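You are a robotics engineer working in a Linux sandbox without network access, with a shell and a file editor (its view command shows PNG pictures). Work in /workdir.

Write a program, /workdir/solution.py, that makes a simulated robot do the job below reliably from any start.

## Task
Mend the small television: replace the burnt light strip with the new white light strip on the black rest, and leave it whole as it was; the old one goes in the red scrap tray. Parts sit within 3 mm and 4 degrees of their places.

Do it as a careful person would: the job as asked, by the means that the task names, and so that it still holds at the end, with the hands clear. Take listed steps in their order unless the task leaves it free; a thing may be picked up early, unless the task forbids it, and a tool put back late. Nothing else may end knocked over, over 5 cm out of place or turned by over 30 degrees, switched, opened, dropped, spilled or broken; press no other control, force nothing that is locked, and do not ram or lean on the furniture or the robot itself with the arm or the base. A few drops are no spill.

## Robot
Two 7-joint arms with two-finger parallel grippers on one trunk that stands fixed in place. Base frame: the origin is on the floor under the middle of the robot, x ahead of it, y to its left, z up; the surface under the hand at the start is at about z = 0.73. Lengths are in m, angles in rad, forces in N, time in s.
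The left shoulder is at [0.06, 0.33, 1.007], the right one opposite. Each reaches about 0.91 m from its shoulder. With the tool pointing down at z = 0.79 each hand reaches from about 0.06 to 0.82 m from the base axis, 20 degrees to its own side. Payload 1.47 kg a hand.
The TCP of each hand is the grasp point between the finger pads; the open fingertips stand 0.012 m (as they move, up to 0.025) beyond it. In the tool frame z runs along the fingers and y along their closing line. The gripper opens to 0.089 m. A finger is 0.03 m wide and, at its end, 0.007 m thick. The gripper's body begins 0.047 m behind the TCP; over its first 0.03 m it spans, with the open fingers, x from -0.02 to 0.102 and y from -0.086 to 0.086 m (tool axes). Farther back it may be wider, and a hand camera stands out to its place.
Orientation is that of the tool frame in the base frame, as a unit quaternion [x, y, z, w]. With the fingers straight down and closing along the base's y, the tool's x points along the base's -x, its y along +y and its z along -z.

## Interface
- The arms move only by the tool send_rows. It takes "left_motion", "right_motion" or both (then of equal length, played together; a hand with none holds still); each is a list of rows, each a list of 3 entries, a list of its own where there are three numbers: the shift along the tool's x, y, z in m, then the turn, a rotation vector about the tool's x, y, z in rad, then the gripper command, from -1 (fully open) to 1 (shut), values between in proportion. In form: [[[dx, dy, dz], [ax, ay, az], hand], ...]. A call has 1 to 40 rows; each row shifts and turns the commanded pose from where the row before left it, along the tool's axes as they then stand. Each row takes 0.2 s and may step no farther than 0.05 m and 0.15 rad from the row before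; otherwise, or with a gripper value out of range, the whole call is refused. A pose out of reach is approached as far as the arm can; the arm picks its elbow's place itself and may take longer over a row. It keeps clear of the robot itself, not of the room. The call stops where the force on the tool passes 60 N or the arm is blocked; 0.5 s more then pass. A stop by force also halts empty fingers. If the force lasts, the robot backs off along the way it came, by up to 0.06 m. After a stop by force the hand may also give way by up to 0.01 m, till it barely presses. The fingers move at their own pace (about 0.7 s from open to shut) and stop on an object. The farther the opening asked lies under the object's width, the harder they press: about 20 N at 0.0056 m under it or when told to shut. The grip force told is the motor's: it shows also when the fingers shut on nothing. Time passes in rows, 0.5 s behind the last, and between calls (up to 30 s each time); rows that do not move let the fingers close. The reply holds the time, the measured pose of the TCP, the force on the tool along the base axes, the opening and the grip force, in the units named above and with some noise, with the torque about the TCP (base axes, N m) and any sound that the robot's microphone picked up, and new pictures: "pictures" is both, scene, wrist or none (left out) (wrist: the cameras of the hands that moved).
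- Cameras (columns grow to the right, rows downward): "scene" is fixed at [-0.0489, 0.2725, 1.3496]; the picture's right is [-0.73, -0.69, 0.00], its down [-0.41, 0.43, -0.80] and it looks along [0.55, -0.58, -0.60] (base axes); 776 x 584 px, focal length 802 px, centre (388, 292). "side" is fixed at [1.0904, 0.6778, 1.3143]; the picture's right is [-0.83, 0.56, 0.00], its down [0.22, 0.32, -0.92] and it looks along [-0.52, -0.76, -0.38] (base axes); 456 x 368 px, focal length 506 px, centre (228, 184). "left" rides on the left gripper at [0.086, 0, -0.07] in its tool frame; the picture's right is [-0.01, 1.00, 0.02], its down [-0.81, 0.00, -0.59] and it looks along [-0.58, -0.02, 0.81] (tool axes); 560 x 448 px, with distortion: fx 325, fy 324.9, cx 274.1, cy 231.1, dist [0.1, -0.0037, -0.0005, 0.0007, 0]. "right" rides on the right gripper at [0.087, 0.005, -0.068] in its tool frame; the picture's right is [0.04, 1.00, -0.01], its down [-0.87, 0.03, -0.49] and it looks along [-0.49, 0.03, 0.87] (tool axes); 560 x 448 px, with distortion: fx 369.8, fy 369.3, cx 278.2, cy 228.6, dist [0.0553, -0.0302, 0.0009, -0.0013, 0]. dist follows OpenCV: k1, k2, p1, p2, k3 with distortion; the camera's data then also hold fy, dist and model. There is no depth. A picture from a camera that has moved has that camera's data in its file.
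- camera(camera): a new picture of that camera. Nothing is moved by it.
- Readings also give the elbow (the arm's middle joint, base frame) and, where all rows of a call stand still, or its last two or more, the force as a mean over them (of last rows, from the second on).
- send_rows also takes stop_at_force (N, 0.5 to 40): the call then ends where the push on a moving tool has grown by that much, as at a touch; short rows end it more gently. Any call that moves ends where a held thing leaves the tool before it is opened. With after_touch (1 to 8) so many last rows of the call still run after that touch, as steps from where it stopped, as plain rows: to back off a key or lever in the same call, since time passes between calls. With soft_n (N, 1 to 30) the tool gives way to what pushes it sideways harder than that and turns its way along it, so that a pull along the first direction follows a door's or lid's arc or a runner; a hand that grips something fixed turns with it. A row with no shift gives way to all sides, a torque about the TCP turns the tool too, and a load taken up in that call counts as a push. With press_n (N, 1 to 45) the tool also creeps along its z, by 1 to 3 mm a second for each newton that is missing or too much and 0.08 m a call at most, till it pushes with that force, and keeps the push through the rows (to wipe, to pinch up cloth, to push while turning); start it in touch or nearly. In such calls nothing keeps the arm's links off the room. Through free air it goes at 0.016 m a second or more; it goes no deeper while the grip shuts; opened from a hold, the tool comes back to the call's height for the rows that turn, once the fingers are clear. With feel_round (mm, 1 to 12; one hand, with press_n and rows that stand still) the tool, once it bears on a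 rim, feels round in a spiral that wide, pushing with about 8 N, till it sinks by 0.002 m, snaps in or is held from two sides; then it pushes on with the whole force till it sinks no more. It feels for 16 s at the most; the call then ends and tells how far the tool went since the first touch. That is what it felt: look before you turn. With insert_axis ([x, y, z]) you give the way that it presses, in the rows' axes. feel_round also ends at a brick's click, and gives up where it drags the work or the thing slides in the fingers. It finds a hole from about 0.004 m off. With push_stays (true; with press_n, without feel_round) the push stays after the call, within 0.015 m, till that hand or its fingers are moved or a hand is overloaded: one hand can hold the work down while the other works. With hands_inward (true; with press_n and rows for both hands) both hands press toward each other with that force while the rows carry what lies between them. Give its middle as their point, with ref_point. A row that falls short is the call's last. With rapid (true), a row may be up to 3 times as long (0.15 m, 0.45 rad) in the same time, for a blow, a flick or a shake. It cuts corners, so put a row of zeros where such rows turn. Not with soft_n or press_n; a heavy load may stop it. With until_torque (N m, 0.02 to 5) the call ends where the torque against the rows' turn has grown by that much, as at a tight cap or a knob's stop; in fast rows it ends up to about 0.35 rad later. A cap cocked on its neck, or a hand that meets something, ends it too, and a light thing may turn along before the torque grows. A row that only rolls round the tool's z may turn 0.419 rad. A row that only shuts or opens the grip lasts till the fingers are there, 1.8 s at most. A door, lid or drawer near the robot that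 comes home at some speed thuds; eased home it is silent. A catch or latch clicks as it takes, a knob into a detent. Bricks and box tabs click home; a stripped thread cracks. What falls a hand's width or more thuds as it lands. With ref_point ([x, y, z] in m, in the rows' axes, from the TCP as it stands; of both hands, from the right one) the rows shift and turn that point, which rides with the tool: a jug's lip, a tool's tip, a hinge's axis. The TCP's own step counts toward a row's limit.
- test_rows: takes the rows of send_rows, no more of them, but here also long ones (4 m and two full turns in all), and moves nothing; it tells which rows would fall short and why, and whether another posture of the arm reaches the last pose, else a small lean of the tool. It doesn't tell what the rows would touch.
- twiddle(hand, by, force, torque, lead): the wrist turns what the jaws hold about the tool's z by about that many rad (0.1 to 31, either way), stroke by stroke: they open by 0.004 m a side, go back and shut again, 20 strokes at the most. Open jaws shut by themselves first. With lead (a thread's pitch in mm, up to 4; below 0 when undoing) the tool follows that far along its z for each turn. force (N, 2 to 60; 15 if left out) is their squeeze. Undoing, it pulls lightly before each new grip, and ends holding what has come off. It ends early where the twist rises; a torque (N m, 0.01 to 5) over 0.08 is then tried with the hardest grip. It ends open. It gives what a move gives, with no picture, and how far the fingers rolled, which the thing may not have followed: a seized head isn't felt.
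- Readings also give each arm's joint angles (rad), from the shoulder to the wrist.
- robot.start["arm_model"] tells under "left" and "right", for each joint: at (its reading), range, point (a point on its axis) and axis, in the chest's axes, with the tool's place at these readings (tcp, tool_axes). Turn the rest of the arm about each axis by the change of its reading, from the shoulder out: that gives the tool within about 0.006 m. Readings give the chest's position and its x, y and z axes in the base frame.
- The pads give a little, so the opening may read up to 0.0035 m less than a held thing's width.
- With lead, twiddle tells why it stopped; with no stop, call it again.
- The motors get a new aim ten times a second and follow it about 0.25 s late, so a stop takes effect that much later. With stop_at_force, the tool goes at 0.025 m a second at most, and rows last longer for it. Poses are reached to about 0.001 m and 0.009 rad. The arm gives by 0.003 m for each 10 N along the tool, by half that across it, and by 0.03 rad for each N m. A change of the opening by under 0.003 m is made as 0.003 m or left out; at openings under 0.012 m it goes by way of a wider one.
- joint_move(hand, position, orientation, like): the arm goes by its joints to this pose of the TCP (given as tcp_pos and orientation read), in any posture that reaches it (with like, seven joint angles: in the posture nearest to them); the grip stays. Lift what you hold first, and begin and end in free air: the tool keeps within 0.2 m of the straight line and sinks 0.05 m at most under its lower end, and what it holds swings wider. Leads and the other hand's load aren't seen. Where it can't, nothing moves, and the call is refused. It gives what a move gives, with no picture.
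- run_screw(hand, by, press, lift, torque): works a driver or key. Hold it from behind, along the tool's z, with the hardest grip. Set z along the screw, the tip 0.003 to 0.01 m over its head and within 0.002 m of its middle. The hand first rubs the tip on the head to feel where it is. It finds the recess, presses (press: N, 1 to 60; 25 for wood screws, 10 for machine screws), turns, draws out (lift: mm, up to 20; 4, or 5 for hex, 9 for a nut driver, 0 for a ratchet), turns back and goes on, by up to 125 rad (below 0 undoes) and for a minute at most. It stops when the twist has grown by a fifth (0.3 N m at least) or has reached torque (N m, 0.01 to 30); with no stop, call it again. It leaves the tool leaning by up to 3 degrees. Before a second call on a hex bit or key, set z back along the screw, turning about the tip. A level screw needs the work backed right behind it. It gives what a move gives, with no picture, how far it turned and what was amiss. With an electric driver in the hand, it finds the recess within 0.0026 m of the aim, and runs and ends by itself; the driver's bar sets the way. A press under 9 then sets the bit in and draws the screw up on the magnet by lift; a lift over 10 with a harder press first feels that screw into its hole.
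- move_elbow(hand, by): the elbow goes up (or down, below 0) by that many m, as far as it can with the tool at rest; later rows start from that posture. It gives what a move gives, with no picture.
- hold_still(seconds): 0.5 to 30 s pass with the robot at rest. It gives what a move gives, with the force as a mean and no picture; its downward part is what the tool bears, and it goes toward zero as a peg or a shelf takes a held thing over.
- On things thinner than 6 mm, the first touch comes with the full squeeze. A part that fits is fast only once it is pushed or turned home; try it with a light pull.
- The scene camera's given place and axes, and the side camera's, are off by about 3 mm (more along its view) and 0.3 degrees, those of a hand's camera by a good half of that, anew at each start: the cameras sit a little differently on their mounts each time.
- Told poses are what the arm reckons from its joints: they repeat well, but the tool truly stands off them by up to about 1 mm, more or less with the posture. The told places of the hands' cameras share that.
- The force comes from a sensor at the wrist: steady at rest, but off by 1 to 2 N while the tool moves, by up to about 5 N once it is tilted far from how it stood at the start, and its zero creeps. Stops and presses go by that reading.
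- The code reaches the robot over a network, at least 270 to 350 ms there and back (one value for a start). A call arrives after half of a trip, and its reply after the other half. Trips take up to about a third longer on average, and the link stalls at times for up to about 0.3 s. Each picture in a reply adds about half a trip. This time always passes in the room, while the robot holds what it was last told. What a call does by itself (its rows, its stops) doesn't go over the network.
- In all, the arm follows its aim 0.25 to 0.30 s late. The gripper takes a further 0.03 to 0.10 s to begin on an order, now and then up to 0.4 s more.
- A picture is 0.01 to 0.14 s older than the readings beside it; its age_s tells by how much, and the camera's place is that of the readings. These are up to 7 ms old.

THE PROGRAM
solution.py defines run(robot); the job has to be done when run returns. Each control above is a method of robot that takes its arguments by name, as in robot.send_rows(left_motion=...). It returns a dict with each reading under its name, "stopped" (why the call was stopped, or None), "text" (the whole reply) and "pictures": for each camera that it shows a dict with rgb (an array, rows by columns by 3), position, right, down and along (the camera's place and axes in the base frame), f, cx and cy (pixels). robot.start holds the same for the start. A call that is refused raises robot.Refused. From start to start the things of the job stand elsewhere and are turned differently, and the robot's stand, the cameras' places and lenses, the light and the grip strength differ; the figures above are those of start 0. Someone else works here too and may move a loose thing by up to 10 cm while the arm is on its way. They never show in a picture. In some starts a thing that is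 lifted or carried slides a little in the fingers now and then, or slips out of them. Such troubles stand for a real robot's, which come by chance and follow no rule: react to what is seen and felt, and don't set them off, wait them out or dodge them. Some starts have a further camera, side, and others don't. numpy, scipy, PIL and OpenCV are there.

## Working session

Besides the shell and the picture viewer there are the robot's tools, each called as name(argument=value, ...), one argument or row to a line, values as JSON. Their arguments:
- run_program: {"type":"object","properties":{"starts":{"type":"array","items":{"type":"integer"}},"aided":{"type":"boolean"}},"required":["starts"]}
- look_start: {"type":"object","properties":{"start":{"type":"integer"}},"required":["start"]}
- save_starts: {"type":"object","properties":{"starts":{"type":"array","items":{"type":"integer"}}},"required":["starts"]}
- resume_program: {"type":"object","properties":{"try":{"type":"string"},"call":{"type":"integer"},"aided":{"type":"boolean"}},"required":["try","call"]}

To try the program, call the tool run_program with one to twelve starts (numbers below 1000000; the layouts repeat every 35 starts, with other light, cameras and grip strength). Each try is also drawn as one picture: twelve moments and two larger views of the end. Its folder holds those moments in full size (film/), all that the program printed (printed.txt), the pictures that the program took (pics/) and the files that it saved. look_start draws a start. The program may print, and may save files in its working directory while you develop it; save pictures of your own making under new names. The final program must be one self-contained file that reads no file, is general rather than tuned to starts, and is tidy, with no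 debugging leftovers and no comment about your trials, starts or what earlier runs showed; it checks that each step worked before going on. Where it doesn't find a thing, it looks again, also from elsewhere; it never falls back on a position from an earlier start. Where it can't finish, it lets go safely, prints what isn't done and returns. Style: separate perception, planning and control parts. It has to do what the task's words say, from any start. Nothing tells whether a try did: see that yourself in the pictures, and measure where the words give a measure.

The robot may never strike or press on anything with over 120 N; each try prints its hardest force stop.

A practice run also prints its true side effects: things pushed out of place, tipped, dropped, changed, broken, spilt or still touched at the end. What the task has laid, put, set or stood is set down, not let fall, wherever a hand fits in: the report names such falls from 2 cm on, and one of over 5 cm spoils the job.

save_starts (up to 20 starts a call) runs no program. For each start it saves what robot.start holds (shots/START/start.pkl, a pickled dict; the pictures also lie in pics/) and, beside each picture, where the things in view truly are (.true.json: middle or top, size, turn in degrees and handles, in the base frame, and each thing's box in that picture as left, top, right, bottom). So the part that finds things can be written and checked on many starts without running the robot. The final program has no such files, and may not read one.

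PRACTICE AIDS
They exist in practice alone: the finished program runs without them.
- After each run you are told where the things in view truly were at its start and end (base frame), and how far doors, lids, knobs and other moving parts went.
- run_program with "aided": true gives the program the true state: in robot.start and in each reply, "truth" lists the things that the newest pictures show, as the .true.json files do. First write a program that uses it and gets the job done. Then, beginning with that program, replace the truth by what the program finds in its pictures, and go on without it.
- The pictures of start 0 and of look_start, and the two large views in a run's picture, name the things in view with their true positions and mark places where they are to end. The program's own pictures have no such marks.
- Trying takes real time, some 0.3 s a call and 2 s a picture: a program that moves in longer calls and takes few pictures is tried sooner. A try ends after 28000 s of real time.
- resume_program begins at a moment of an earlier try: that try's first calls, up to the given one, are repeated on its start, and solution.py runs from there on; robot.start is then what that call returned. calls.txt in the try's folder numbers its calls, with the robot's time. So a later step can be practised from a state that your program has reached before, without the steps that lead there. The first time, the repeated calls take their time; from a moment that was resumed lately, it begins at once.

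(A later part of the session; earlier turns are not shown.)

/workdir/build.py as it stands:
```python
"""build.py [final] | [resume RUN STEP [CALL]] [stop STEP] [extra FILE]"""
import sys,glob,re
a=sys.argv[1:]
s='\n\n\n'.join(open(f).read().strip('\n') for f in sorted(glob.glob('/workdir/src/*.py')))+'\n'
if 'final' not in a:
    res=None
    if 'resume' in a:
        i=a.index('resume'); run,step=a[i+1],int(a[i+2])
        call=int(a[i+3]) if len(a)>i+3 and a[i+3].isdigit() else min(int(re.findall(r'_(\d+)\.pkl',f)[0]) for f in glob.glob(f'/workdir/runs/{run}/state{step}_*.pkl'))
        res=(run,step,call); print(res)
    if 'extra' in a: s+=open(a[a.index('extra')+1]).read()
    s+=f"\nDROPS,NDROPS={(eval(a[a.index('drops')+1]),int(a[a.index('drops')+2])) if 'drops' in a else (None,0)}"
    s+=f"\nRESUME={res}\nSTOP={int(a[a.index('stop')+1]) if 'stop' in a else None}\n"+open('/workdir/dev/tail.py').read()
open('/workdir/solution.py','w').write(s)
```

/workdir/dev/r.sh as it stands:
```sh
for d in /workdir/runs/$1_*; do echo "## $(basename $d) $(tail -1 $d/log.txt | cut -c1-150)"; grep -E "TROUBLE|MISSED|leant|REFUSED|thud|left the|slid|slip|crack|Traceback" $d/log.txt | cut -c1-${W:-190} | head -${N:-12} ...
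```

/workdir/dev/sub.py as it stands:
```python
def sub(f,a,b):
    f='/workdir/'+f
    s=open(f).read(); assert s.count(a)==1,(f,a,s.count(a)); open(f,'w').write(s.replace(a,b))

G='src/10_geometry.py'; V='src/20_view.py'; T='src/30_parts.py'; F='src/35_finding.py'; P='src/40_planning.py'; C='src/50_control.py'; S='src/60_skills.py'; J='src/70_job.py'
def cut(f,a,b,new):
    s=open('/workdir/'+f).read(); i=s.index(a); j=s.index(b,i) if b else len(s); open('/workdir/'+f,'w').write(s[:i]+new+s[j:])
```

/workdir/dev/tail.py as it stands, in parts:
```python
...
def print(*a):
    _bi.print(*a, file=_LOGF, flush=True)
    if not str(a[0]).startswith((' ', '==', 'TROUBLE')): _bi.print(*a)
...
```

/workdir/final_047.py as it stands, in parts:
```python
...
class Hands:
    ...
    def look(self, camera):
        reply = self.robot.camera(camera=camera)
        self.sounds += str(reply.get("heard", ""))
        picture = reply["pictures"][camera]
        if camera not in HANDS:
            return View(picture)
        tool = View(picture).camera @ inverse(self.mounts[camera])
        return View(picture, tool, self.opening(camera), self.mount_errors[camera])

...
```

View /workdir/runs/047_start76/film.png

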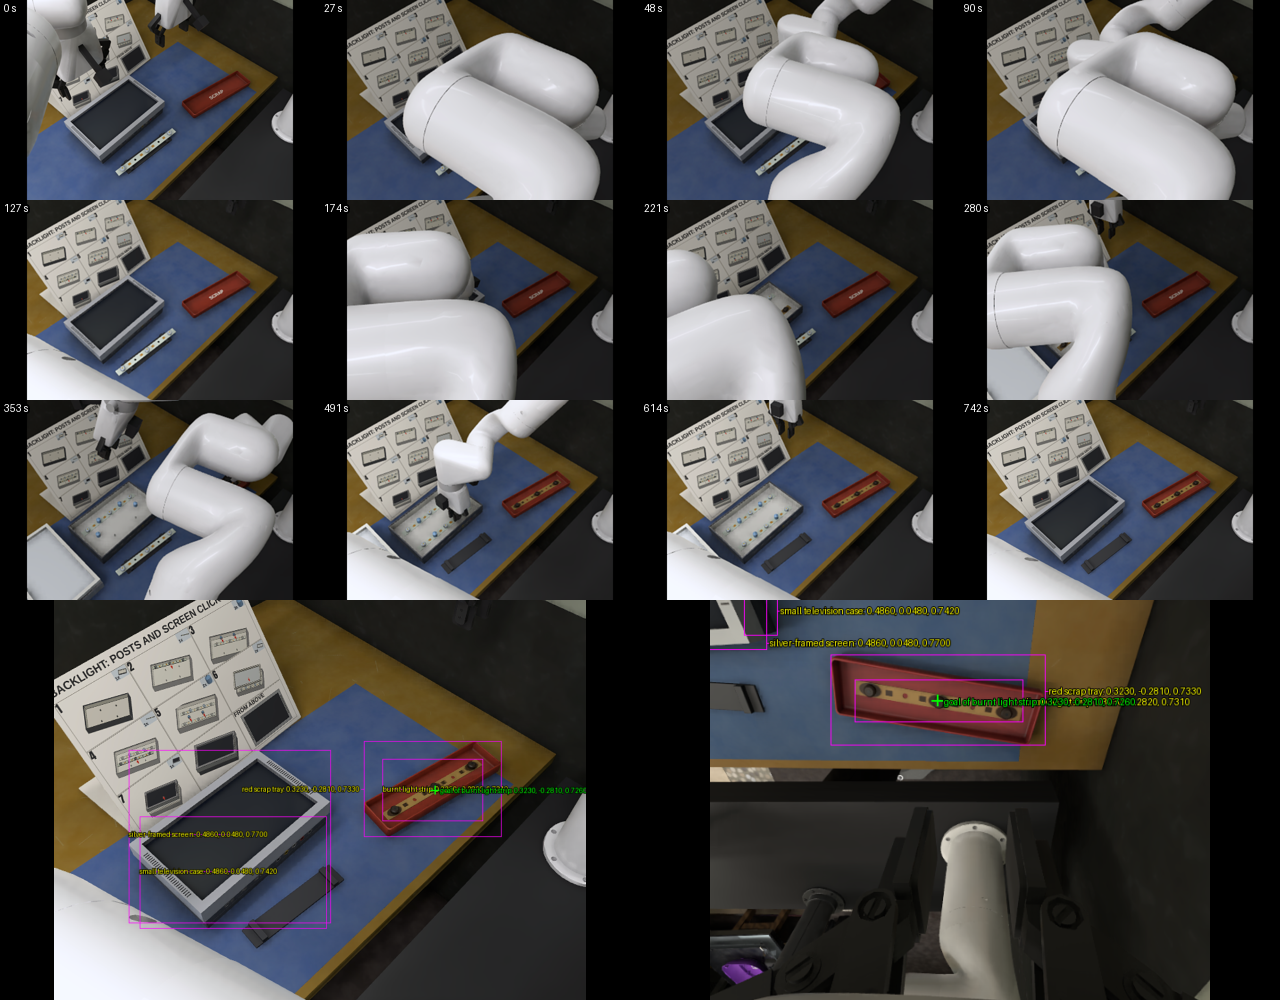

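```bash
cd /workdir && python - <<'E'
exec(open('dev/sub.py').read())
sub(C,"""        self.sounds += str(reply.get("heard", ""))
        return bool(reply["stopped"])""","""        self.sounds += str(reply.get("heard", ""))
        if "leant on" in reply["text"]:
            print("An arm leant on something.")
        return bool(reply["stopped"])""")
E
python build.py
```

```text
(no output)
```

run_program(
  starts=[76,77,81,75,78,64,86,87,88,89,90,91],
  aided=true,
)

```text
start 76: the program ran to its end; ended at 745 s after 341 calls; force stops 0; side effects: none; picture: runs/048_start76/film.png
truly, at the start (base frame, m): small television case middle [0.487, 0.049, 0.742], turned -89.0 degrees; white light strip middle [0.334, 0.058, 0.738], turned -94.0 degrees; silver-framed screen middle [0.487, 0.049, 0.77], turned -89.0 degrees; scrap top [0.323, -0.28, 0.726], turned -101.0 degrees; red scrap tray middle [0.323, -0.28, 0.733], turned -101.0 degrees; black rest middle [0.334, 0.058, 0.728], turned -94.0 degrees; backlight leaflet middle [0.707, -0.035, 0.849], turned -86.0 degrees
truly, at the end (base frame, m): small television case middle [0.485, 0.045, 0.742], turned -88.0 degrees; white light strip middle [0.445, 0.045, 0.739], turned -88.0 degrees; silver-framed screen middle [0.485, 0.045, 0.77], turned -88.0 degrees; burnt light strip middle [0.323, -0.283, 0.731], turned -101.0 degrees; scrap top [0.323, -0.281, 0.726], turned -101.0 degrees; red scrap tray middle [0.323, -0.281, 0.733], turned -101.0 degrees
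Couldn't take off the screen: the screen isn't between the fingers.
Couldn't press on the second post: the post doesn't click.
END call 341 t745 cpu 59

start 77: the program ran to its end; ended at 433 s after 219 calls; force stops 0; side effects: none; picture: runs/048_start77/film.png
truly, at the start (base frame, m): small television case middle [0.563, -0.136, 0.755], turned -101.0 degrees; white light strip middle [0.402, -0.053, 0.753], turned -86.0 degrees; silver-framed screen middle [0.563, -0.136, 0.782], turned -101.0 degrees; scrap top [0.362, -0.305, 0.741], turned -99.0 degrees; black rest middle [0.402, -0.053, 0.742], turned -86.0 degrees; red scrap tray middle [0.362, -0.305, 0.748], turned -99.0 degrees; backlight leaflet middle [0.799, -0.122, 0.867], turned -98.0 degrees
truly, at the end (base frame, m): small television case middle [0.564, -0.137, 0.755], turned -101.0 degrees; white light strip middle [0.6, -0.144, 0.753], turned -101.0 degrees; silver-framed screen middle [0.564, -0.137, 0.782], turned -101.0 degrees; burnt light strip middle [0.363, -0.305, 0.745], turned -98.0 degrees; scrap top [0.362, -0.305, 0.741], turned -99.0 degrees; red scrap tray middle [0.362, -0.305, 0.748], turned -99.0 degrees; black rest middle [0.402, -0.053, 0.742], turned -86.0 degrees
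END call 219 t433 cpu 35

start 81: the program ran to its end; ended at 467 s after 242 calls; force stops 0; side effects: none; picture: runs/048_start81/film.png
truly, at the start (base frame, m): small television case middle [0.625, 0.103, 0.755], turned -93.0 degrees; white light strip middle [0.443, 0.159, 0.754], turned -73.0 degrees; silver-framed screen middle [0.625, 0.103, 0.782], turned -93.0 degrees; scrap top [0.46, -0.185, 0.74], turned -87.0 degrees; red scrap tray middle [0.46, -0.185, 0.747], turned -87.0 degrees; black rest middle [0.443, 0.159, 0.743], turned -73.0 degrees
truly, at the end (base frame, m): small television case middle [0.624, 0.102, 0.755], turned -93.0 degrees; white light strip middle [0.587, 0.103, 0.753], turned -93.0 degrees; silver-framed screen middle [0.624, 0.102, 0.782], turned -93.0 degrees; burnt light strip middle [0.461, -0.184, 0.745], turned -87.0 degrees; scrap top [0.461, -0.185, 0.74], turned -87.0 degrees; red scrap tray middle [0.461, -0.185, 0.747], turned -87.0 degrees; black rest middle [0.443, 0.159, 0.743], turned -73.0 degrees
END call 242 t467 cpu 32

start 75: the program ran to its end; ended at 309 s after 145 calls; force stops 0; side effects: none; picture: runs/048_start75/film.png
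truly, at the start (base frame, m): small television case middle [0.576, -0.046, 0.745], turned -103.0 degrees; white light strip middle [0.402, 0.085, 0.742], turned -121.0 degrees; silver-framed screen middle [0.576, -0.046, 0.774], turned -103.0 degrees; scrap top [0.338, -0.249, 0.73], turned -102.0 degrees; black rest middle [0.399, 0.061, 0.732], turned -106.0 degrees; red scrap tray middle [0.338, -0.249, 0.737], turned -102.0 degrees; backlight leaflet middle [0.822, -0.012, 0.85], turned -99.0 degrees
truly, at the end (base frame, m): small television case middle [0.574, -0.045, 0.745], turned -103.0 degrees; white light strip middle [0.402, 0.085, 0.742], turned -121.0 degrees; white light strip middle [0.536, -0.036, 0.743], turned -103.0 degrees; white diffuser panel middle [0.511, -0.339, 0.765], turned -103.0 degrees; silver-framed screen middle [0.512, -0.338, 0.741], turned -103.0 degrees; blue support post middle [0.593, 0.036, 0.748], turned -103.0 degrees; blue support post middle [0.557, -0.126, 0.748], turned -103.0 degrees; blue support post middle [0.546, 0.01, 0.75], turned -103.0 degrees; blue support post middle [0.525, -0.081, 0.75], turned -103.0 degrees; burnt light strip middle [0.338, -0.251, 0.735], turned -101.0 degrees; scrap top [0.338, -0.249, 0.73], turned -102.0 degrees; red scrap tray middle [0.338, -0.249, 0.737], turned -102.0 degrees; black rest middle [0.399, 0.061, 0.732], turned -106.0 degrees
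Couldn't fit the new strip: the left hand was stopped on its way.
Couldn't fit the new strip: the left hand was stopped on its way.
Couldn't fit the new strip: the left hand was stopped on its way.
Couldn't fit the new strip: the left hand was stopped on its way.
Couldn't fit the new strip: the left hand was stopped on its way.
Not done: fit the new strip; press on the first post; press on the second post; put back the diffuser; put back the screen; click the screen home
END call 145 t308 cpu 33

start 78: the program ran to its end; ended at 508 s after 257 calls; force stops 0; side effects: none; picture: runs/048_start78/film.png
truly, at the start (base frame, m): small television case middle [0.584, 0.114, 0.752], turned -73.0 degrees; white light strip middle [0.383, 0.106, 0.75], turned 95.0 degrees; silver-framed screen middle [0.584, 0.114, 0.778], turned -73.0 degrees; scrap top [0.455, -0.116, 0.738], turned -73.0 degrees; red scrap tray middle [0.455, -0.116, 0.745], turned -73.0 degrees; black rest middle [0.384, 0.116, 0.74], turned -87.0 degrees; backlight leaflet middle [0.812, 0.184, 0.867], turned -76.0 degrees; red valve middle [0.598, 0.623, 0.774], turned -98.0 degrees
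truly, at the end (base frame, m): small television case middle [0.587, 0.114, 0.752], turned -72.0 degrees; white light strip middle [0.553, 0.103, 0.75], turned 107.0 degrees; silver-framed screen middle [0.587, 0.114, 0.778], turned -72.0 degrees; burnt light strip middle [0.456, -0.119, 0.743], turned -72.0 degrees; scrap top [0.455, -0.116, 0.738], turned -73.0 degrees; red scrap tray middle [0.455, -0.116, 0.745], turned -73.0 degrees; black rest middle [0.384, 0.116, 0.74], turned -87.0 degrees
Couldn't put back the screen: the screen isn't between the fingers.
END call 257 t508 cpu 35

start 64: the program ran to its end; ended at 504 s after 265 calls; force stops 0; side effects: none; picture: runs/048_start64/film.png
truly, at the start (base frame, m): small television case middle [0.631, 0.009, 0.742], turned -86.0 degrees; white light strip middle [0.451, 0.133, 0.74], turned -53.0 degrees; silver-framed screen middle [0.631, 0.009, 0.768], turned -86.0 degrees; scrap top [0.498, -0.156, 0.728], turned -73.0 degrees; black rest middle [0.451, 0.133, 0.73], turned -53.0 degrees; red scrap tray middle [0.498, -0.156, 0.734], turned -73.0 degrees; backlight leaflet middle [0.834, 0.161, 0.85], turned -81.0 degrees
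truly, at the end (base frame, m): small television case middle [0.628, 0.011, 0.742], turned -86.0 degrees; white light strip middle [0.592, 0.008, 0.74], turned -87.0 degrees; silver-framed screen middle [0.628, 0.011, 0.768], turned -86.0 degrees; burnt light strip middle [0.499, -0.156, 0.732], turned -73.0 degrees; scrap top [0.498, -0.156, 0.728], turned -73.0 degrees; red scrap tray middle [0.498, -0.156, 0.734], turned -73.0 degrees; black rest middle [0.451, 0.133, 0.73], turned -53.0 degrees
Couldn't find the television: it can't be measured from here.
END call 265 t504 cpu 33

start 86: the program ran to its end; ended at 479 s after 233 calls; force stops 0; side effects: none; picture: runs/048_start86/film.png
truly, at the start (base frame, m): small television case middle [0.628, -0.162, 0.743], turned -108.0 degrees; white light strip middle [0.423, -0.071, 0.737], turned 82.0 degrees; silver-framed screen middle [0.628, -0.162, 0.771], turned -108.0 degrees; scrap top [0.372, -0.337, 0.728], turned -102.0 degrees; red scrap tray middle [0.372, -0.337, 0.735], turned -102.0 degrees; black rest middle [0.441, -0.075, 0.73], turned -87.0 degrees
truly, at the end (base frame, m): small television case middle [0.624, -0.167, 0.743], turned -108.0 degrees; white light strip middle [0.66, -0.178, 0.741], turned 72.0 degrees; silver-framed screen middle [0.624, -0.167, 0.771], turned -108.0 degrees; burnt light strip middle [0.372, -0.338, 0.733], turned -102.0 degrees; scrap top [0.372, -0.337, 0.728], turned -102.0 degrees; red scrap tray middle [0.372, -0.337, 0.735], turned -102.0 degrees; black rest middle [0.441, -0.075, 0.73], turned -86.0 degrees
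END call 233 t479 cpu 31

start 87: the program ran to its end; ended at 495 s after 249 calls; force stops 0; side effects: none; picture: runs/048_start87/film.png
truly, at the start (base frame, m): small television case middle [0.692, -0.104, 0.758], turned -98.0 degrees; white light strip middle [0.522, 0.042, 0.753], turned 71.0 degrees; silver-framed screen middle [0.692, -0.104, 0.785], turned -98.0 degrees; scrap top [0.477, -0.319, 0.743], turned -98.0 degrees; black rest middle [0.533, 0.019, 0.745], turned -98.0 degrees; red scrap tray middle [0.477, -0.319, 0.75], turned -98.0 degrees
truly, at the end (base frame, m): small television case middle [0.691, -0.102, 0.758], turned -100.0 degrees; white light strip middle [0.729, -0.108, 0.755], turned 79.0 degrees; silver-framed screen middle [0.691, -0.102, 0.785], turned -100.0 degrees; burnt light strip middle [0.477, -0.32, 0.747], turned -98.0 degrees; scrap top [0.477, -0.319, 0.743], turned -98.0 degrees; red scrap tray middle [0.477, -0.319, 0.75], turned -98.0 degrees
END call 249 t495 cpu 25

start 88: the program ran to its end; ended at 479 s after 234 calls; force stops 0; side effects: none; picture: runs/048_start88/film.png
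truly, at the start (base frame, m): small television case middle [0.591, 0.029, 0.748], turned -94.0 degrees; white light strip middle [0.461, 0.09, 0.746], turned -101.0 degrees; silver-framed screen middle [0.591, 0.029, 0.776], turned -94.0 degrees; scrap top [0.433, -0.202, 0.733], turned -88.0 degrees; red scrap tray middle [0.433, -0.202, 0.74], turned -88.0 degrees; black rest middle [0.461, 0.09, 0.735], turned -101.0 degrees; backlight leaflet middle [0.809, -0.066, 0.854], turned -95.0 degrees; red valve middle [0.698, 0.469, 0.766], turned -60.0 degrees; black metal valve middle [0.707, 0.531, 0.764], turned -11.0 degrees
truly, at the end (base frame, m): small television case middle [0.592, 0.029, 0.748], turned -94.0 degrees; white light strip middle [0.629, 0.027, 0.746], turned -95.0 degrees; silver-framed screen middle [0.592, 0.029, 0.776], turned -94.0 degrees; burnt light strip middle [0.434, -0.202, 0.738], turned -88.0 degrees; scrap top [0.433, -0.202, 0.733], turned -88.0 degrees; red scrap tray middle [0.433, -0.202, 0.74], turned -88.0 degrees
END call 234 t479 cpu 31

start 89: the program ran to its end; ended at 700 s after 308 calls; force stops 0; side effects: none; picture: runs/048_start89/film.png
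truly, at the start (base frame, m): small television case middle [0.678, 0.132, 0.759], turned -72.0 degrees; white light strip middle [0.464, 0.151, 0.756], turned 112.0 degrees; silver-framed screen middle [0.678, 0.132, 0.787], turned -72.0 degrees; scrap top [0.566, -0.189, 0.743], turned -83.0 degrees; red scrap tray middle [0.566, -0.189, 0.751], turned -83.0 degrees; black rest middle [0.48, 0.151, 0.745], turned -64.0 degrees
truly, at the end (base frame, m): small television case middle [0.683, 0.132, 0.759], turned -73.0 degrees; white light strip middle [0.646, 0.121, 0.756], turned 107.0 degrees; silver-framed screen middle [0.683, 0.132, 0.787], turned -73.0 degrees; burnt light strip middle [0.568, -0.189, 0.748], turned -83.0 degrees; scrap top [0.566, -0.189, 0.743], turned -83.0 degrees; red scrap tray middle [0.566, -0.189, 0.751], turned -83.0 degrees; black rest middle [0.48, 0.151, 0.745], turned -64.0 degrees
Couldn't press on the second post: the post doesn't click.
Couldn't put back the screen: the screen doesn't show where it should be.
END call 308 t700 cpu 37

start 90: the program ran to its end; ended at 478 s after 238 calls; force stops 0; side effects: none; picture: runs/048_start90/film.png
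truly, at the start (base frame, m): small television case middle [0.572, -0.089, 0.757], turned -85.0 degrees; white light strip middle [0.41, 0.044, 0.755], turned 90.0 degrees; silver-framed screen middle [0.572, -0.089, 0.784], turned -85.0 degrees; scrap top [0.388, -0.213, 0.743], turned -87.0 degrees; red scrap tray middle [0.388, -0.213, 0.749], turned -87.0 degrees; black rest middle [0.407, 0.057, 0.744], turned -91.0 degrees
truly, at the end (base frame, m): small television case middle [0.574, -0.091, 0.757], turned -85.0 degrees; white light strip middle [0.612, -0.088, 0.755], turned 95.0 degrees; silver-framed screen middle [0.574, -0.091, 0.784], turned -85.0 degrees; burnt light strip middle [0.389, -0.214, 0.747], turned -87.0 degrees; scrap top [0.388, -0.213, 0.743], turned -87.0 degrees; red scrap tray middle [0.388, -0.213, 0.749], turned -87.0 degrees; red valve middle [0.663, 0.52, 0.779], turned -108.0 degrees
END call 238 t478 cpu 49

start 91: the program ran to its end; ended at 519 s after 252 calls; force stops 0; side effects: none; picture: runs/048_start91/film.png
truly, at the start (base frame, m): small television case middle [0.653, -0.002, 0.756], turned -96.0 degrees; white light strip middle [0.469, 0.059, 0.754], turned 107.0 degrees; silver-framed screen middle [0.653, -0.002, 0.782], turned -96.0 degrees; scrap top [0.477, -0.29, 0.741], turned -103.0 degrees; black rest middle [0.48, 0.057, 0.744], turned -75.0 degrees; red scrap tray middle [0.477, -0.29, 0.748], turned -103.0 degrees
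truly, at the end (base frame, m): small television case middle [0.656, -0.001, 0.756], turned -97.0 degrees; white light strip middle [0.692, -0.004, 0.753], turned 83.0 degrees; silver-framed screen middle [0.656, -0.001, 0.782], turned -97.0 degrees; burnt light strip middle [0.478, -0.291, 0.746], turned -103.0 degrees; scrap top [0.478, -0.29, 0.741], turned -103.0 degrees; red scrap tray middle [0.478, -0.29, 0.748], turned -103.0 degrees
END call 252 t519 cpu 27
```

```bash
cd /workdir && N=10 sh dev/r.sh 048 | grep -v "MISSED screen.* 0.79  \]"; grep -H leant runs/048*/log.txt
```

```text
## 048_start64 END call 265 t504 cpu 33
TROUBLE find the television -> it can't be measured from here
scr 28.2, scr 0.2, dif -0.2, pos 0.1, pos 0.1, bur -0.1, new 0.3, pos 4.9, pos 5.5, pos 6.5, pos 5.6, pos 5.6, pos 7.1, pos 7.1, pos 7.1, pos 7.1, pos 5.4, dif 0.4, scr 1.2, 
## 048_start75 END call 145 t308 cpu 33
TROUBLE fit the new strip -> the left hand was stopped on its way
TROUBLE fit the new strip -> the left hand was stopped on its way
TROUBLE fit the new strip -> the left hand was stopped on its way
TROUBLE fit the new strip -> the left hand was stopped on its way
TROUBLE fit the new strip -> the left hand was stopped on its way
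scr 33.6, scr 1.3, dif 1.0, pos 0.4, pos 0.4, bur 1.1, sen rad)'], sen rad)'], sen rad)'], sen rad)'], sen rad)'], sen rad)'], sen rad)'], sen rad)'], sen rad)'], sen rad)'], 
## 048_start76 END call 341 t745 cpu 59
  45 send_ l20 t106 p[0.4037, 0.0467, 0.8436] F[-0.1, -0.3, 0.2] w0.0000 q3=0.01 q7=-0.79 ['stopped in row 4 (left hand): the held thing left the tool; the commanded pose is now the measured
TROUBLE take off the screen -> the screen isn't between the fingers
     MISSED diffuser [0.4877 0.0487 0.7704] [1.8 0.  0. ] size 1.0451 n0 0.00 moved [0. 0. 0.] 
     MISSED diffuser [ 0.4933 -0.0186  0.7792] [85.   1.6 14. ] size 1.0451 n44 0.26 moved [0.6 0.3 0.9] 
TROUBLE press on the second post -> the post doesn't click
scr 35.7, scr 3.8, dif 3.3, pos 0.1, pos 0.1, bur 2.9, new 0.1, pos 5.7, pos 6.4, pos 6.7, pos 6.4, pos 6.6, pos 6.5, pos 7.3, pos 6.2, pos -1.5, pos 7.3, pos 7.2, pos 7.4, pos 7.2, pos 7.3, pos 7.7, pos 8.4, pos 7.2, pos 8.3, pos 7.4, pos 7.2, dif 0.1, scr 1.3, 
## 048_start77 END call 219 t433 cpu 35
     MISSED new strip [ 0.403  -0.0529  0.7478] [ 3.6 -0.7 -0.1] size 0.9809 n440 0.60 moved [0. 0. 0.] ERR [ 1.   0.1 -2.4] -0.4
scr 29.8, scr -1.0, dif -2.1, pos -0.4, pos 0.3, bur -1.6, new 0.0, pos 3.1, pos 2.9, dif 1.8, scr 1.0, 
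## 048_start78 END call 257 t508 cpu 35
  206 send_ l17 t411 p[0.479, 0.3732, 0.831] F[0.7, 0.5, -0.1] w0.0000 q3=-0.14 q7=-1.38 ['stopped in row 5 (left hand): the held thing left the tool; the commanded pose is now the measured 
TROUBLE put back the screen -> the screen isn't between the fingers
scr 29.9, scr 0.9, dif 3.7, pos -0.1, pos 0.1, bur 0.4, new 0.1, pos 1.8, pos 2.9, dif 1.0, scr 0.1, 
## 048_start81 END call 242 t467 cpu 32
scr 31.4, scr 0.1, dif -0.2, pos 0.3, pos 0.3, bur 1.0, new 0.2, pos 4.2, pos 3.8, dif 1.0, scr 6.2, scr 17.7, scr 0.9, 
## 048_start86 END call 233 t479 cpu 31
scr 34.9, scr -2.5, dif -2.5, pos 0.2, pos 0.1, bur -1.8, new 0.1, pos 4.6, pos 4.2, dif 0.2, scr 1.4, 
## 048_start87 END call 249 t495 cpu 25
scr 34.8, scr 1.7, dif 1.1, pos 0.6, pos 0.3, bur 0.9, new -0.7, pos 4.6, pos 4.9, dif 0.2, scr 2.1, 
## 048_start88 END call 234 t479 cpu 31
scr 31.6, scr 0.4, dif 0.3, pos 0.3, pos 0.1, bur 0.1, new 0.5, pos 4.9, pos 4.3, dif -0.6, scr 0.8, 
## 048_start89 END call 308 t700 cpu 37
TROUBLE press on the second post -> the post doesn't click
     MISSED screen [0.6831 0.1365 0.8258] [16.9 -0.   0.2] size 1.0282 n119 0.66 moved [-0.   0.8  0.2] ERR [ 1.1  3.5 -2.2] -0.1
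     MISSED screen [0.6832 0.1366 0.8255] [16.9  0.1  0.2] size 1.0282 n119 0.66 moved [-0.2 -0.4  0.7] ERR [ 1.2  3.7 -2.4] -0.1
TROUBLE put back the screen -> the screen doesn't show where it should be
scr 40.7, scr 3.2, dif 4.3, pos 0.4, pos 0.2, bur 1.6, new -0.5, pos 5.5, pos 5.0, pos -0.6, pos 5.1, dif 2.4, scr -1.9, scr 0.8, 
## 048_start90 END call 238 t478 cpu 49
     MISSED new strip [0.4128 0.0451 0.7527] [-0.3 -0.  -0.1] size 0.9771 n350 0.55 moved [ 0.  -0.2  0. ] ERR [2.8 1.1 0.4] -0.3
     MISSED new strip [0.3889 0.0768 0.7768] [-0.6  0.5  1.1] size 0.9771 n47 0.25 moved [3.1 1.5 2.9] ERR [-21.1  32.8  24.6] -0.6
     MISSED new strip [0.4115 0.0875 0.7517] [-0.6  0.7 -1.7] size 0.9771 n110 0.56 moved [ 0.1  0.2 -0.4] ERR [ 1.4 43.6 -0.5] -0.6
scr 32.8, scr 3.2, dif 3.2, pos 0.3, pos 0.5, bur 1.8, new 0.5, pos 4.6, pos 0.2, dif 1.1, scr 0.9, 
## 048_start91 END call 252 t519 cpu 27
scr 32.3, scr 1.0, dif 0.5, pos 0.3, pos 0.3, bur 0.0, new 0.1, pos 5.2, pos 4.6, dif 0.9, scr 1.0, 
```

```bash
cd /workdir && awk '/== step 8 /{p=1} p' runs/048_start75/log.txt | cut -c1-260 | head -32; ls runs/048_start75 | grep state8
```

```text
== step 8 fit the new strip: call 120 t261 cpu 27
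  121 joint r t264 p[0.6052, -0.0763, 0.945] F[0.4, 0.0, -0.2] w0.0307 q3=0.02 q7=-2.42 
  122 look right
     saw case [ 0.5741 -0.0446  0.7652] [-12.5   0.    0. ] size 1.0365 n150 1.00 moved [-0.7 -1.8  0.3] ERR [0.1 0.4 0.5] 0.5
  123 send_ l2 t267 p[0.2846, -0.215, 0.8427] F[0.8, -0.4, -0.3] w0.0299 q3=-0.02 q7=1.91 ['left hand out of reach, approached as far as the arm can: row 2 (row 2: the arm would meet the other arm; short by 0.031 m and 0.0 rad)']
TROUBLE fit the new strip -> the left hand was stopped on its way
Couldn't fit the new strip: the left hand was stopped on its way.
  124 send_ l1 t268 p[0.2847, -0.2148, 0.8437] F[0.7, -0.3, -0.4] w0.0299 q3=-0.01 q7=1.90 ['left hand out of reach, approached as far as the arm can: row 1 (row 1: the arm would meet the other arm; short by 0.029 m and 0.0 rad)']
  125 joint r t271 p[0.3589, -0.3036, 1.0649] F[-0.4, -0.1, -0.1] w0.0307 q3=-0.00 q7=-1.57 
== step 8 fit the new strip: call 125 t271 cpu 28
  126 joint r t274 p[0.6045, -0.0791, 0.945] F[-0.2, 0.0, -0.1] w0.0307 q3=0.01 q7=-2.43 
  127 look right
     saw case [ 0.5742 -0.0446  0.7653] [-12.5   0.    0. ] size 1.0365 n149 1.00 moved [0.  0.  0.1] ERR [0.2 0.4 0.6] 0.5
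  128 send_ l1 t276 p[0.2846, -0.2149, 0.8436] F[0.8, -0.4, -0.1] w0.0299 q3=-0.01 q7=1.90 ['left hand out of reach, approached as far as the arm can: row 1 (row 1: the arm would meet the other arm; short by 0.029 m and 0.0 rad)']
TROUBLE fit the new strip -> the left hand was stopped on its way
Couldn't fit the new strip: the left hand was stopped on its way.
  129 send_ l1 t277 p[0.2846, -0.2149, 0.8436] F[0.7, -0.2, -0.2] w0.0299 q3=-0.01 q7=1.90 ['left hand out of reach, approached as far as the arm can: row 1 (row 1: the arm would meet the other arm; short by 0.03 m and 0.0 rad)']
  130 joint r t280 p[0.3586, -0.3033, 1.0644] F[0.2, 0.3, -0.4] w0.0307 q3=-0.01 q7=-1.57 
== step 8 fit the new strip: call 130 t280 cpu 30
  131 joint r t284 p[0.6042, -0.0789, 0.945] F[0.1, 0.2, -0.1] w0.0307 q3=0.02 q7=-2.43 
  132 look right
     saw case [ 0.5743 -0.0446  0.7653] [-12.5   0.    0. ] size 1.0365 n149 1.00 moved [0.1 0.  0.1] ERR [0.3 0.4 0.6] 0.5
  133 send_ l1 t286 p[0.2846, -0.2149, 0.8436] F[0.7, -0.1, -0.3] w0.0299 q3=-0.01 q7=1.90 ['left hand out of reach, approached as far as the arm can: row 1 (row 1: the arm would meet the other arm; short by 0.03 m and 0.0 rad)']
TROUBLE fit the new strip -> the left hand was stopped on its way
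Couldn't fit the new strip: the left hand was stopped on its way.
  134 send_ l1 t287 p[0.2846, -0.2149, 0.8436] F[0.6, 0.0, -0.3] w0.0299 q3=-0.01 q7=1.90 ['left hand out of reach, approached as far as the arm can: row 1 (row 1: the arm would meet the other arm; short by 0.03 m and 0.0 rad)']
  135 joint r t290 p[0.359, -0.3031, 1.0647] F[0.1, -0.4, 0.0] w0.0307 q3=-0.00 q7=-1.57 
== step 8 fit the new strip: call 135 t290 cpu 31
  136 joint r t293 p[0.6042, -0.0793, 0.9454] F[0.0, -0.2, -0.4] w0.0307 q3=0.01 q7=-2.43 
  137 look right
     saw case [ 0.5741 -0.0443  0.7653] [-12.5   0.    0. ] size 1.0365 n149 1.00 moved [-0.1  0.2 -0.1] ERR [0.1 0.7 0.6] 0.5
  138 send_ l1 t295 p[0.2847, -0.2148, 0.8436] F[0.9, -0.3, -0.3] w0.0299 q3=-0.01 q7=1.90 ['left hand out of reach, approached as far as the arm can: row 1 (row 1: the arm would meet the other arm; short by 0.03 m and 0.0 rad)']
state8_120.pkl
state8_125.pkl
state8_130.pkl
state8_135.pkl
state8_140.pkl
```

```bash
cd /workdir && awk '/== step 10 /{p=1} /== step 11 /{p=0} p' runs/048_start89/log.txt | cut -c1-150 | grep -vE "send_ .[12] t"; echo;  awk '/== step 10 /{p=1} /== step 11 /{p=0} p' runs/048_start76/log.txt | cut -c1-150 | grep -vE "send_ .[12] t|short|touch"
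```

```text
== step 10 press on the second post: call 164 t355 cpu 32
  165 send_ l4 t357 p[0.71, 0.0518, 0.8391] F[0.6, 0.3, 0.4] w0.0283 q3=-0.02 q7=2.26 
  166 look left
     saw case [0.6847 0.1303 0.7769] [17.3 -0.   0. ] size 1.0282 n97 1.00 moved [-0.7  0.1 -0.1] ERR [ 0.7 -1.7 -1.6] 0.3
     saw post [0.7085 0.0518 0.7501] [16.9 -0.   0. ] size 1.0282 n38 1.00 moved [-0.   0.1 -0. ] ERR [ 0.5 -2.2 -1.5] -0.1
  168 send_ l13 t362 p[0.7086, 0.0515, 0.7775] F[-0.2, 0.2, 0.0] w0.0283 q3=-0.02 q7=2.26 
  170 send_ l6 t366 p[0.6607, 0.0741, 0.7926] F[0.5, -0.2, -0.1] w0.0143 q3=0.01 q7=2.28 
  172 send_ l11 t370 p[0.6618, 0.0739, 0.7848] F[0.0, -0.1, 1.2] w0.0143 q3=0.00 q7=2.28 ['touch']
     short post 5.0
  173 send_ l21 t375 p[0.6614, 0.0742, 0.7841] F[-0.35, 0.45, 3.58] w0.0143 q3=-0.02 q7=2.27 
  174 send_ l21 t380 p[0.6615, 0.0743, 0.7837] F[0.02, -0.34, 4.41] w0.0143 q3=-0.01 q7=2.27 
  175 send_ l21 t385 p[0.6614, 0.0744, 0.7809] F[-1.1, 0.81, 4.09] w0.0140 q3=0.00 q7=2.28 
  176 send_ l21 t390 p[0.6612, 0.0741, 0.78] F[1.13, 0.4, 4.76] w0.0140 q3=-0.02 q7=2.27 
  177 send_ l21 t395 p[0.6612, 0.0738, 0.7787] F[0.32, 0.58, 6.02] w0.0140 q3=-0.01 q7=2.27 
  178 send_ l21 t400 p[0.6618, 0.0735, 0.7788] F[-1.21, 1.41, 9.46] w0.0140 q3=-0.00 q7=2.28 
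  179 send_ l21 t405 p[0.6618, 0.0735, 0.7788] F[0.3, -0.12, 10.5] w0.0140 q3=-0.02 q7=2.26 
  180 send_ l21 t410 p[0.6622, 0.0734, 0.7787] F[-1.56, 0.56, 13.58] w0.0140 q3=-0.01 q7=2.27 
  181 send_ l21 t415 p[0.6626, 0.0735, 0.7788] F[-1.63, 1.49, 16.36] w0.0140 q3=0.00 q7=2.27 
  182 send_ l21 t421 p[0.6626, 0.0735, 0.7788] F[-1.48, 1.05, 17.95] w0.0140 q3=-0.02 q7=2.25 
  183 send_ l21 t426 p[0.6625, 0.0735, 0.7787] F[-0.23, 0.78, 19.81] w0.0140 q3=-0.01 q7=2.26 
  184 send_ l21 t431 p[0.6626, 0.0733, 0.7787] F[-0.96, 0.89, 22.38] w0.0140 q3=-0.01 q7=2.27 
  185 send_ l21 t436 p[0.6629, 0.0733, 0.7786] F[-1.79, 1.08, 25.07] w0.0140 q3=-0.00 q7=2.27 
  186 send_ l21 t441 p[0.6629, 0.0733, 0.7787] F[-0.49, 0.89, 26.61] w0.0140 q3=-0.03 q7=2.26 
  187 send_ l21 t446 p[0.6635, 0.0732, 0.7786] F[-2.24, 1.68, 30.05] w0.0140 q3=-0.02 q7=2.26 
  188 send_ l21 t451 p[0.6633, 0.0732, 0.7786] F[-0.84, 1.66, 31.78] w0.0140 q3=-0.01 q7=2.27 
  189 send_ l21 t456 p[0.6634, 0.0732, 0.7786] F[-1.12, 0.97, 33.59] w0.0140 q3=0.00 q7=2.27 
  190 send_ l21 t462 p[0.6633, 0.0732, 0.7786] F[0.33, 1.04, 35.36] w0.0140 q3=-0.02 q7=2.25 
  191 send_ l21 t467 p[0.6641, 0.0729, 0.7784] F[0.6, 0.35, 37.54] w0.0140 q3=-0.01 q7=2.26 
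  192 send_ l6 t469 p[0.6601, 0.0744, 0.7789] F[0.18, -0.11, 3.02] w0.0140 q3=-0.01 q7=2.27 
  193 send_ l21 t474 p[0.6602, 0.0747, 0.7835] F[-0.01, 0.05, 0.57] w0.0140 q3=0.00 q7=2.27 
  194 send_ l6 t476 p[0.7077, 0.0521, 0.7924] F[0.1, -0.1, 0.1] w0.0140 q3=-0.01 q7=2.27 
  196 send_ l14 t481 p[0.7087, 0.0519, 0.7774] F[0.3, 0.0, 0.5] w0.0140 q3=-0.00 q7=2.26 ['touch']
     short post -0.6
  198 send_ l3 t484 p[0.7082, 0.0519, 0.8369] F[0.0, 0.2, 0.4] w0.0280 q3=-0.01 q7=2.26 
  199 look left
     saw post [0.7084 0.0519 0.7504] [16.9  0.  -0. ] size 1.0282 n38 1.00 moved [-0.2  0.2 -0. ] ERR [ 0.3 -2.1 -1.1] 12.9
TROUBLE press on the second post -> the post doesn't click
Couldn't press on the second post: the post doesn't click.
  201 joint l t489 p[0.3494, 0.4067, 1.0759] F[-0.3, 0.0, 0.0] w0.0280 q3=0.01 q7=1.57 
  202 send_ r3 t491 p[0.3502, -0.2528, 1.076] F[0.2, 0.0, -0.6] w0.0000 q3=0.10 q7=-0.06 
== step 10 press on the second post: call 202 t491 cpu 32
  203 joint l t494 p[0.7082, 0.0515, 0.8809] F[0.0, 0.3, 0.5] w0.0280 q3=0.02 q7=1.49 
  205 look left
     saw case [0.681  0.1318 0.7771] [18.1 -0.   0. ] size 1.0282 n108 1.00 moved [-3.7  1.5  0.2] ERR [-1.  -0.2 -1.5] 0.1
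     saw post [0.707  0.0523 0.7504] [16.9  0.  -0. ] size 1.0282 n38 1.00 moved [-1.3  0.4 -0. ] ERR [-1.  -1.7 -1.1] 12.9
  207 send_ l13 t501 p[0.7066, 0.0523, 0.7784] F[-0.2, 0.1, 0.1] w0.0280 q3=0.02 q7=1.49 
  209 send_ l6 t505 p[0.6581, 0.0761, 0.7928] F[0.0, 0.0, 0.3] w0.0140 q3=0.01 q7=1.50 
  211 send_ l11 t508 p[0.6589, 0.0752, 0.7857] F[0.1, 0.0, 1.7] w0.0140 q3=0.01 q7=1.51 ['touch']
     short post 5.1
  212 send_ l21 t513 p[0.6588, 0.0752, 0.7851] F[0.63, -0.73, 3.14] w0.0140 q3=-0.00 q7=1.50 
  213 send_ l21 t518 p[0.659, 0.0753, 0.784] F[0.3, 0.84, 3.48] w0.0140 q3=-0.01 q7=1.50 
  214 send_ l21 t524 p[0.659, 0.0751, 0.783] F[0.12, -0.57, 4.72] w0.0140 q3=0.00 q7=1.51 
  215 send_ l21 t529 p[0.6593, 0.0749, 0.7799] F[-0.06, -0.13, 4.45] w0.0140 q3=-0.01 q7=1.50 ['heard: snap']
  216 send_ l6 t531 p[0.6588, 0.0754, 0.78] F[0.98, -1.42, 2.34] w0.0140 q3=-0.01 q7=1.50 
  218 send_ l3 t534 p[0.6582, 0.0756, 0.8391] F[-0.2, -0.1, -0.2] w0.0280 q3=-0.01 q7=1.50 

== step 10 press on the second post: call 182 t409 cpu 54
  183 send_ l4 t412 p[0.4913, -0.036, 0.822] F[-0.1, -0.3, 0.0] w0.0284 q3=0.06 q7=2.33 
  184 look left
     saw case [0.4873 0.0468 0.76  ] [ 2.3 -0.   0. ] size 1.0451 n95 1.00 moved [ 0.1  0.7 -0.4] ERR [ 0.3 -1.2 -1.8] 0.3
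     saw post [ 0.4898 -0.0364  0.7329] [ 2. -0.  0.] size 1.0451 n38 1.00 moved [-0.4  0.2 -0. ] ERR [ 0.8 -1.4 -1.5] 0.0
  186 send_ l12 t417 p[0.4906, -0.0368, 0.7608] F[0.1, 0.1, 0.3] w0.0284 q3=0.04 q7=2.34 
  188 send_ l6 t422 p[0.4492, -0.0033, 0.7751] F[0.1, 0.0, 0.2] w0.0144 q3=0.04 q7=2.34 
  209 send_ l21 t458 p[0.4482, -0.0042, 0.7688] F[0.9, -0.26, 3.65] w0.0144 q3=0.02 q7=2.33 
  210 send_ l21 t463 p[0.4485, -0.0043, 0.7682] F[0.9, 1.08, 5.46] w0.0144 q3=0.01 q7=2.33 
  211 send_ l21 t468 p[0.4494, -0.0045, 0.7675] F[0.3, 1.69, 8.8] w0.0144 q3=0.03 q7=2.34 
  212 send_ l21 t473 p[0.4496, -0.0041, 0.7672] F[-0.14, 1.54, 10.32] w0.0144 q3=0.02 q7=2.32 
  213 send_ l21 t478 p[0.4497, -0.0041, 0.7655] F[-0.85, 1.23, 10.45] w0.0144 q3=0.04 q7=2.33 
  214 send_ l21 t484 p[0.4496, -0.0044, 0.7645] F[-0.84, 1.07, 12.99] w0.0144 q3=0.02 q7=2.32 
  215 send_ l21 t489 p[0.4494, -0.0044, 0.7617] F[-0.38, 0.69, 11.34] w0.0140 q3=0.01 q7=2.32 
  216 send_ l6 t491 p[0.4472, -0.0044, 0.762] F[0.06, 0.37, 1.41] w0.0140 q3=0.01 q7=2.32 
  217 send_ l21 t496 p[0.4471, -0.0044, 0.7658] F[-0.18, 0.25, 0.1] w0.0140 q3=0.02 q7=2.33 
  218 send_ l21 t501 p[0.447, -0.0043, 0.767] F[-0.16, 0.22, 0.25] w0.0140 q3=0.01 q7=2.32 
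  219 send_ l6 t503 p[0.4896, -0.0377, 0.7755] F[-0.2, 0.2, 0.3] w0.0140 q3=0.04 q7=2.33 
  223 send_ l3 t512 p[0.4893, -0.0361, 0.8195] F[-0.7, 0.0, 0.2] w0.0288 q3=0.03 q7=2.32 
  224 look left
     saw post [ 0.4917 -0.0356  0.7329] [ 2.1  0.  -0. ] size 1.0451 n38 1.00 moved [ 1.5  1.  -0. ] ERR [ 0.7 -1.6 -1.4] 21.1
TROUBLE press on the second post -> the post doesn't click
Couldn't press on the second post: the post doesn't click.
  226 joint l t516 p[0.3504, 0.4048, 1.0576] F[-0.1, 0.1, 0.2] w0.0288 q3=0.01 q7=1.57 
  227 send_ r6 t518 p[0.3589, -0.3333, 1.0578] F[0.0, 0.2, 0.0] w0.0356 q3=0.01 q7=-0.01 
== step 10 press on the second post: call 227 t518 cpu 55
  229 joint r t524 p[0.4917, -0.0365, 0.8629] F[0.1, 0.3, -0.3] w0.0288 q3=0.00 q7=-0.22 
  231 look right
     saw case [0.4826 0.0459 0.759 ] [ 2.1 -0.   0. ] size 1.0451 n109 1.00 moved [-4.7 -0.9 -1.1] ERR [-2.4 -1.1 -2.9] 0.1
     saw post [ 0.4893 -0.0343  0.7329] [ 2.1  0.  -0. ] size 1.0451 n38 1.00 moved [-2.4  1.3 -0. ] ERR [-1.7 -0.3 -1.4] 21.1
  233 send_ r13 t531 p[0.4888, -0.0342, 0.7612] F[0.0, 0.1, 0.1] w0.0288 q3=0.02 q7=-0.22 
  235 send_ r6 t535 p[0.4449, -0.0032, 0.7758] F[0.4, -0.5, -0.3] w0.0144 q3=0.03 q7=-0.10 
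  267 send_ r21 t587 p[0.4453, -0.0024, 0.7688] F[-0.53, -0.78, 4.24] w0.0144 q3=0.07 q7=-0.10 
  268 send_ r21 t592 p[0.4457, -0.002, 0.7684] F[-0.16, -0.06, 5.59] w0.0144 q3=0.08 q7=-0.09 
  269 send_ r21 t598 p[0.4464, -0.0018, 0.7679] F[-0.43, -0.47, 8.67] w0.0144 q3=0.06 q7=-0.10 
  270 send_ r21 t603 p[0.4463, -0.0016, 0.7672] F[-0.96, -1.19, 10.7] w0.0144 q3=0.07 q7=-0.09 
  271 send_ r21 t608 p[0.446, -0.0014, 0.7657] F[-0.13, 0.08, 9.7] w0.0140 q3=0.05 q7=-0.09 
  272 send_ r21 t613 p[0.4465, -0.0014, 0.7645] F[-1.59, -1.09, 13.86] w0.0140 q3=0.07 q7=-0.09 
  273 send_ r21 t618 p[0.446, -0.0013, 0.761] F[-0.03, 0.2, 9.56] w0.0140 q3=0.08 q7=-0.08 ['heard: snap']
  274 send_ r6 t620 p[0.445, -0.0029, 0.7611] F[1.19, 1.07, 2.32] w0.0140 q3=0.08 q7=-0.08 
  276 send_ r3 t624 p[0.4448, -0.0024, 0.8212] F[0.3, -0.1, -0.1] w0.0288 q3=0.09 q7=-0.09 
```

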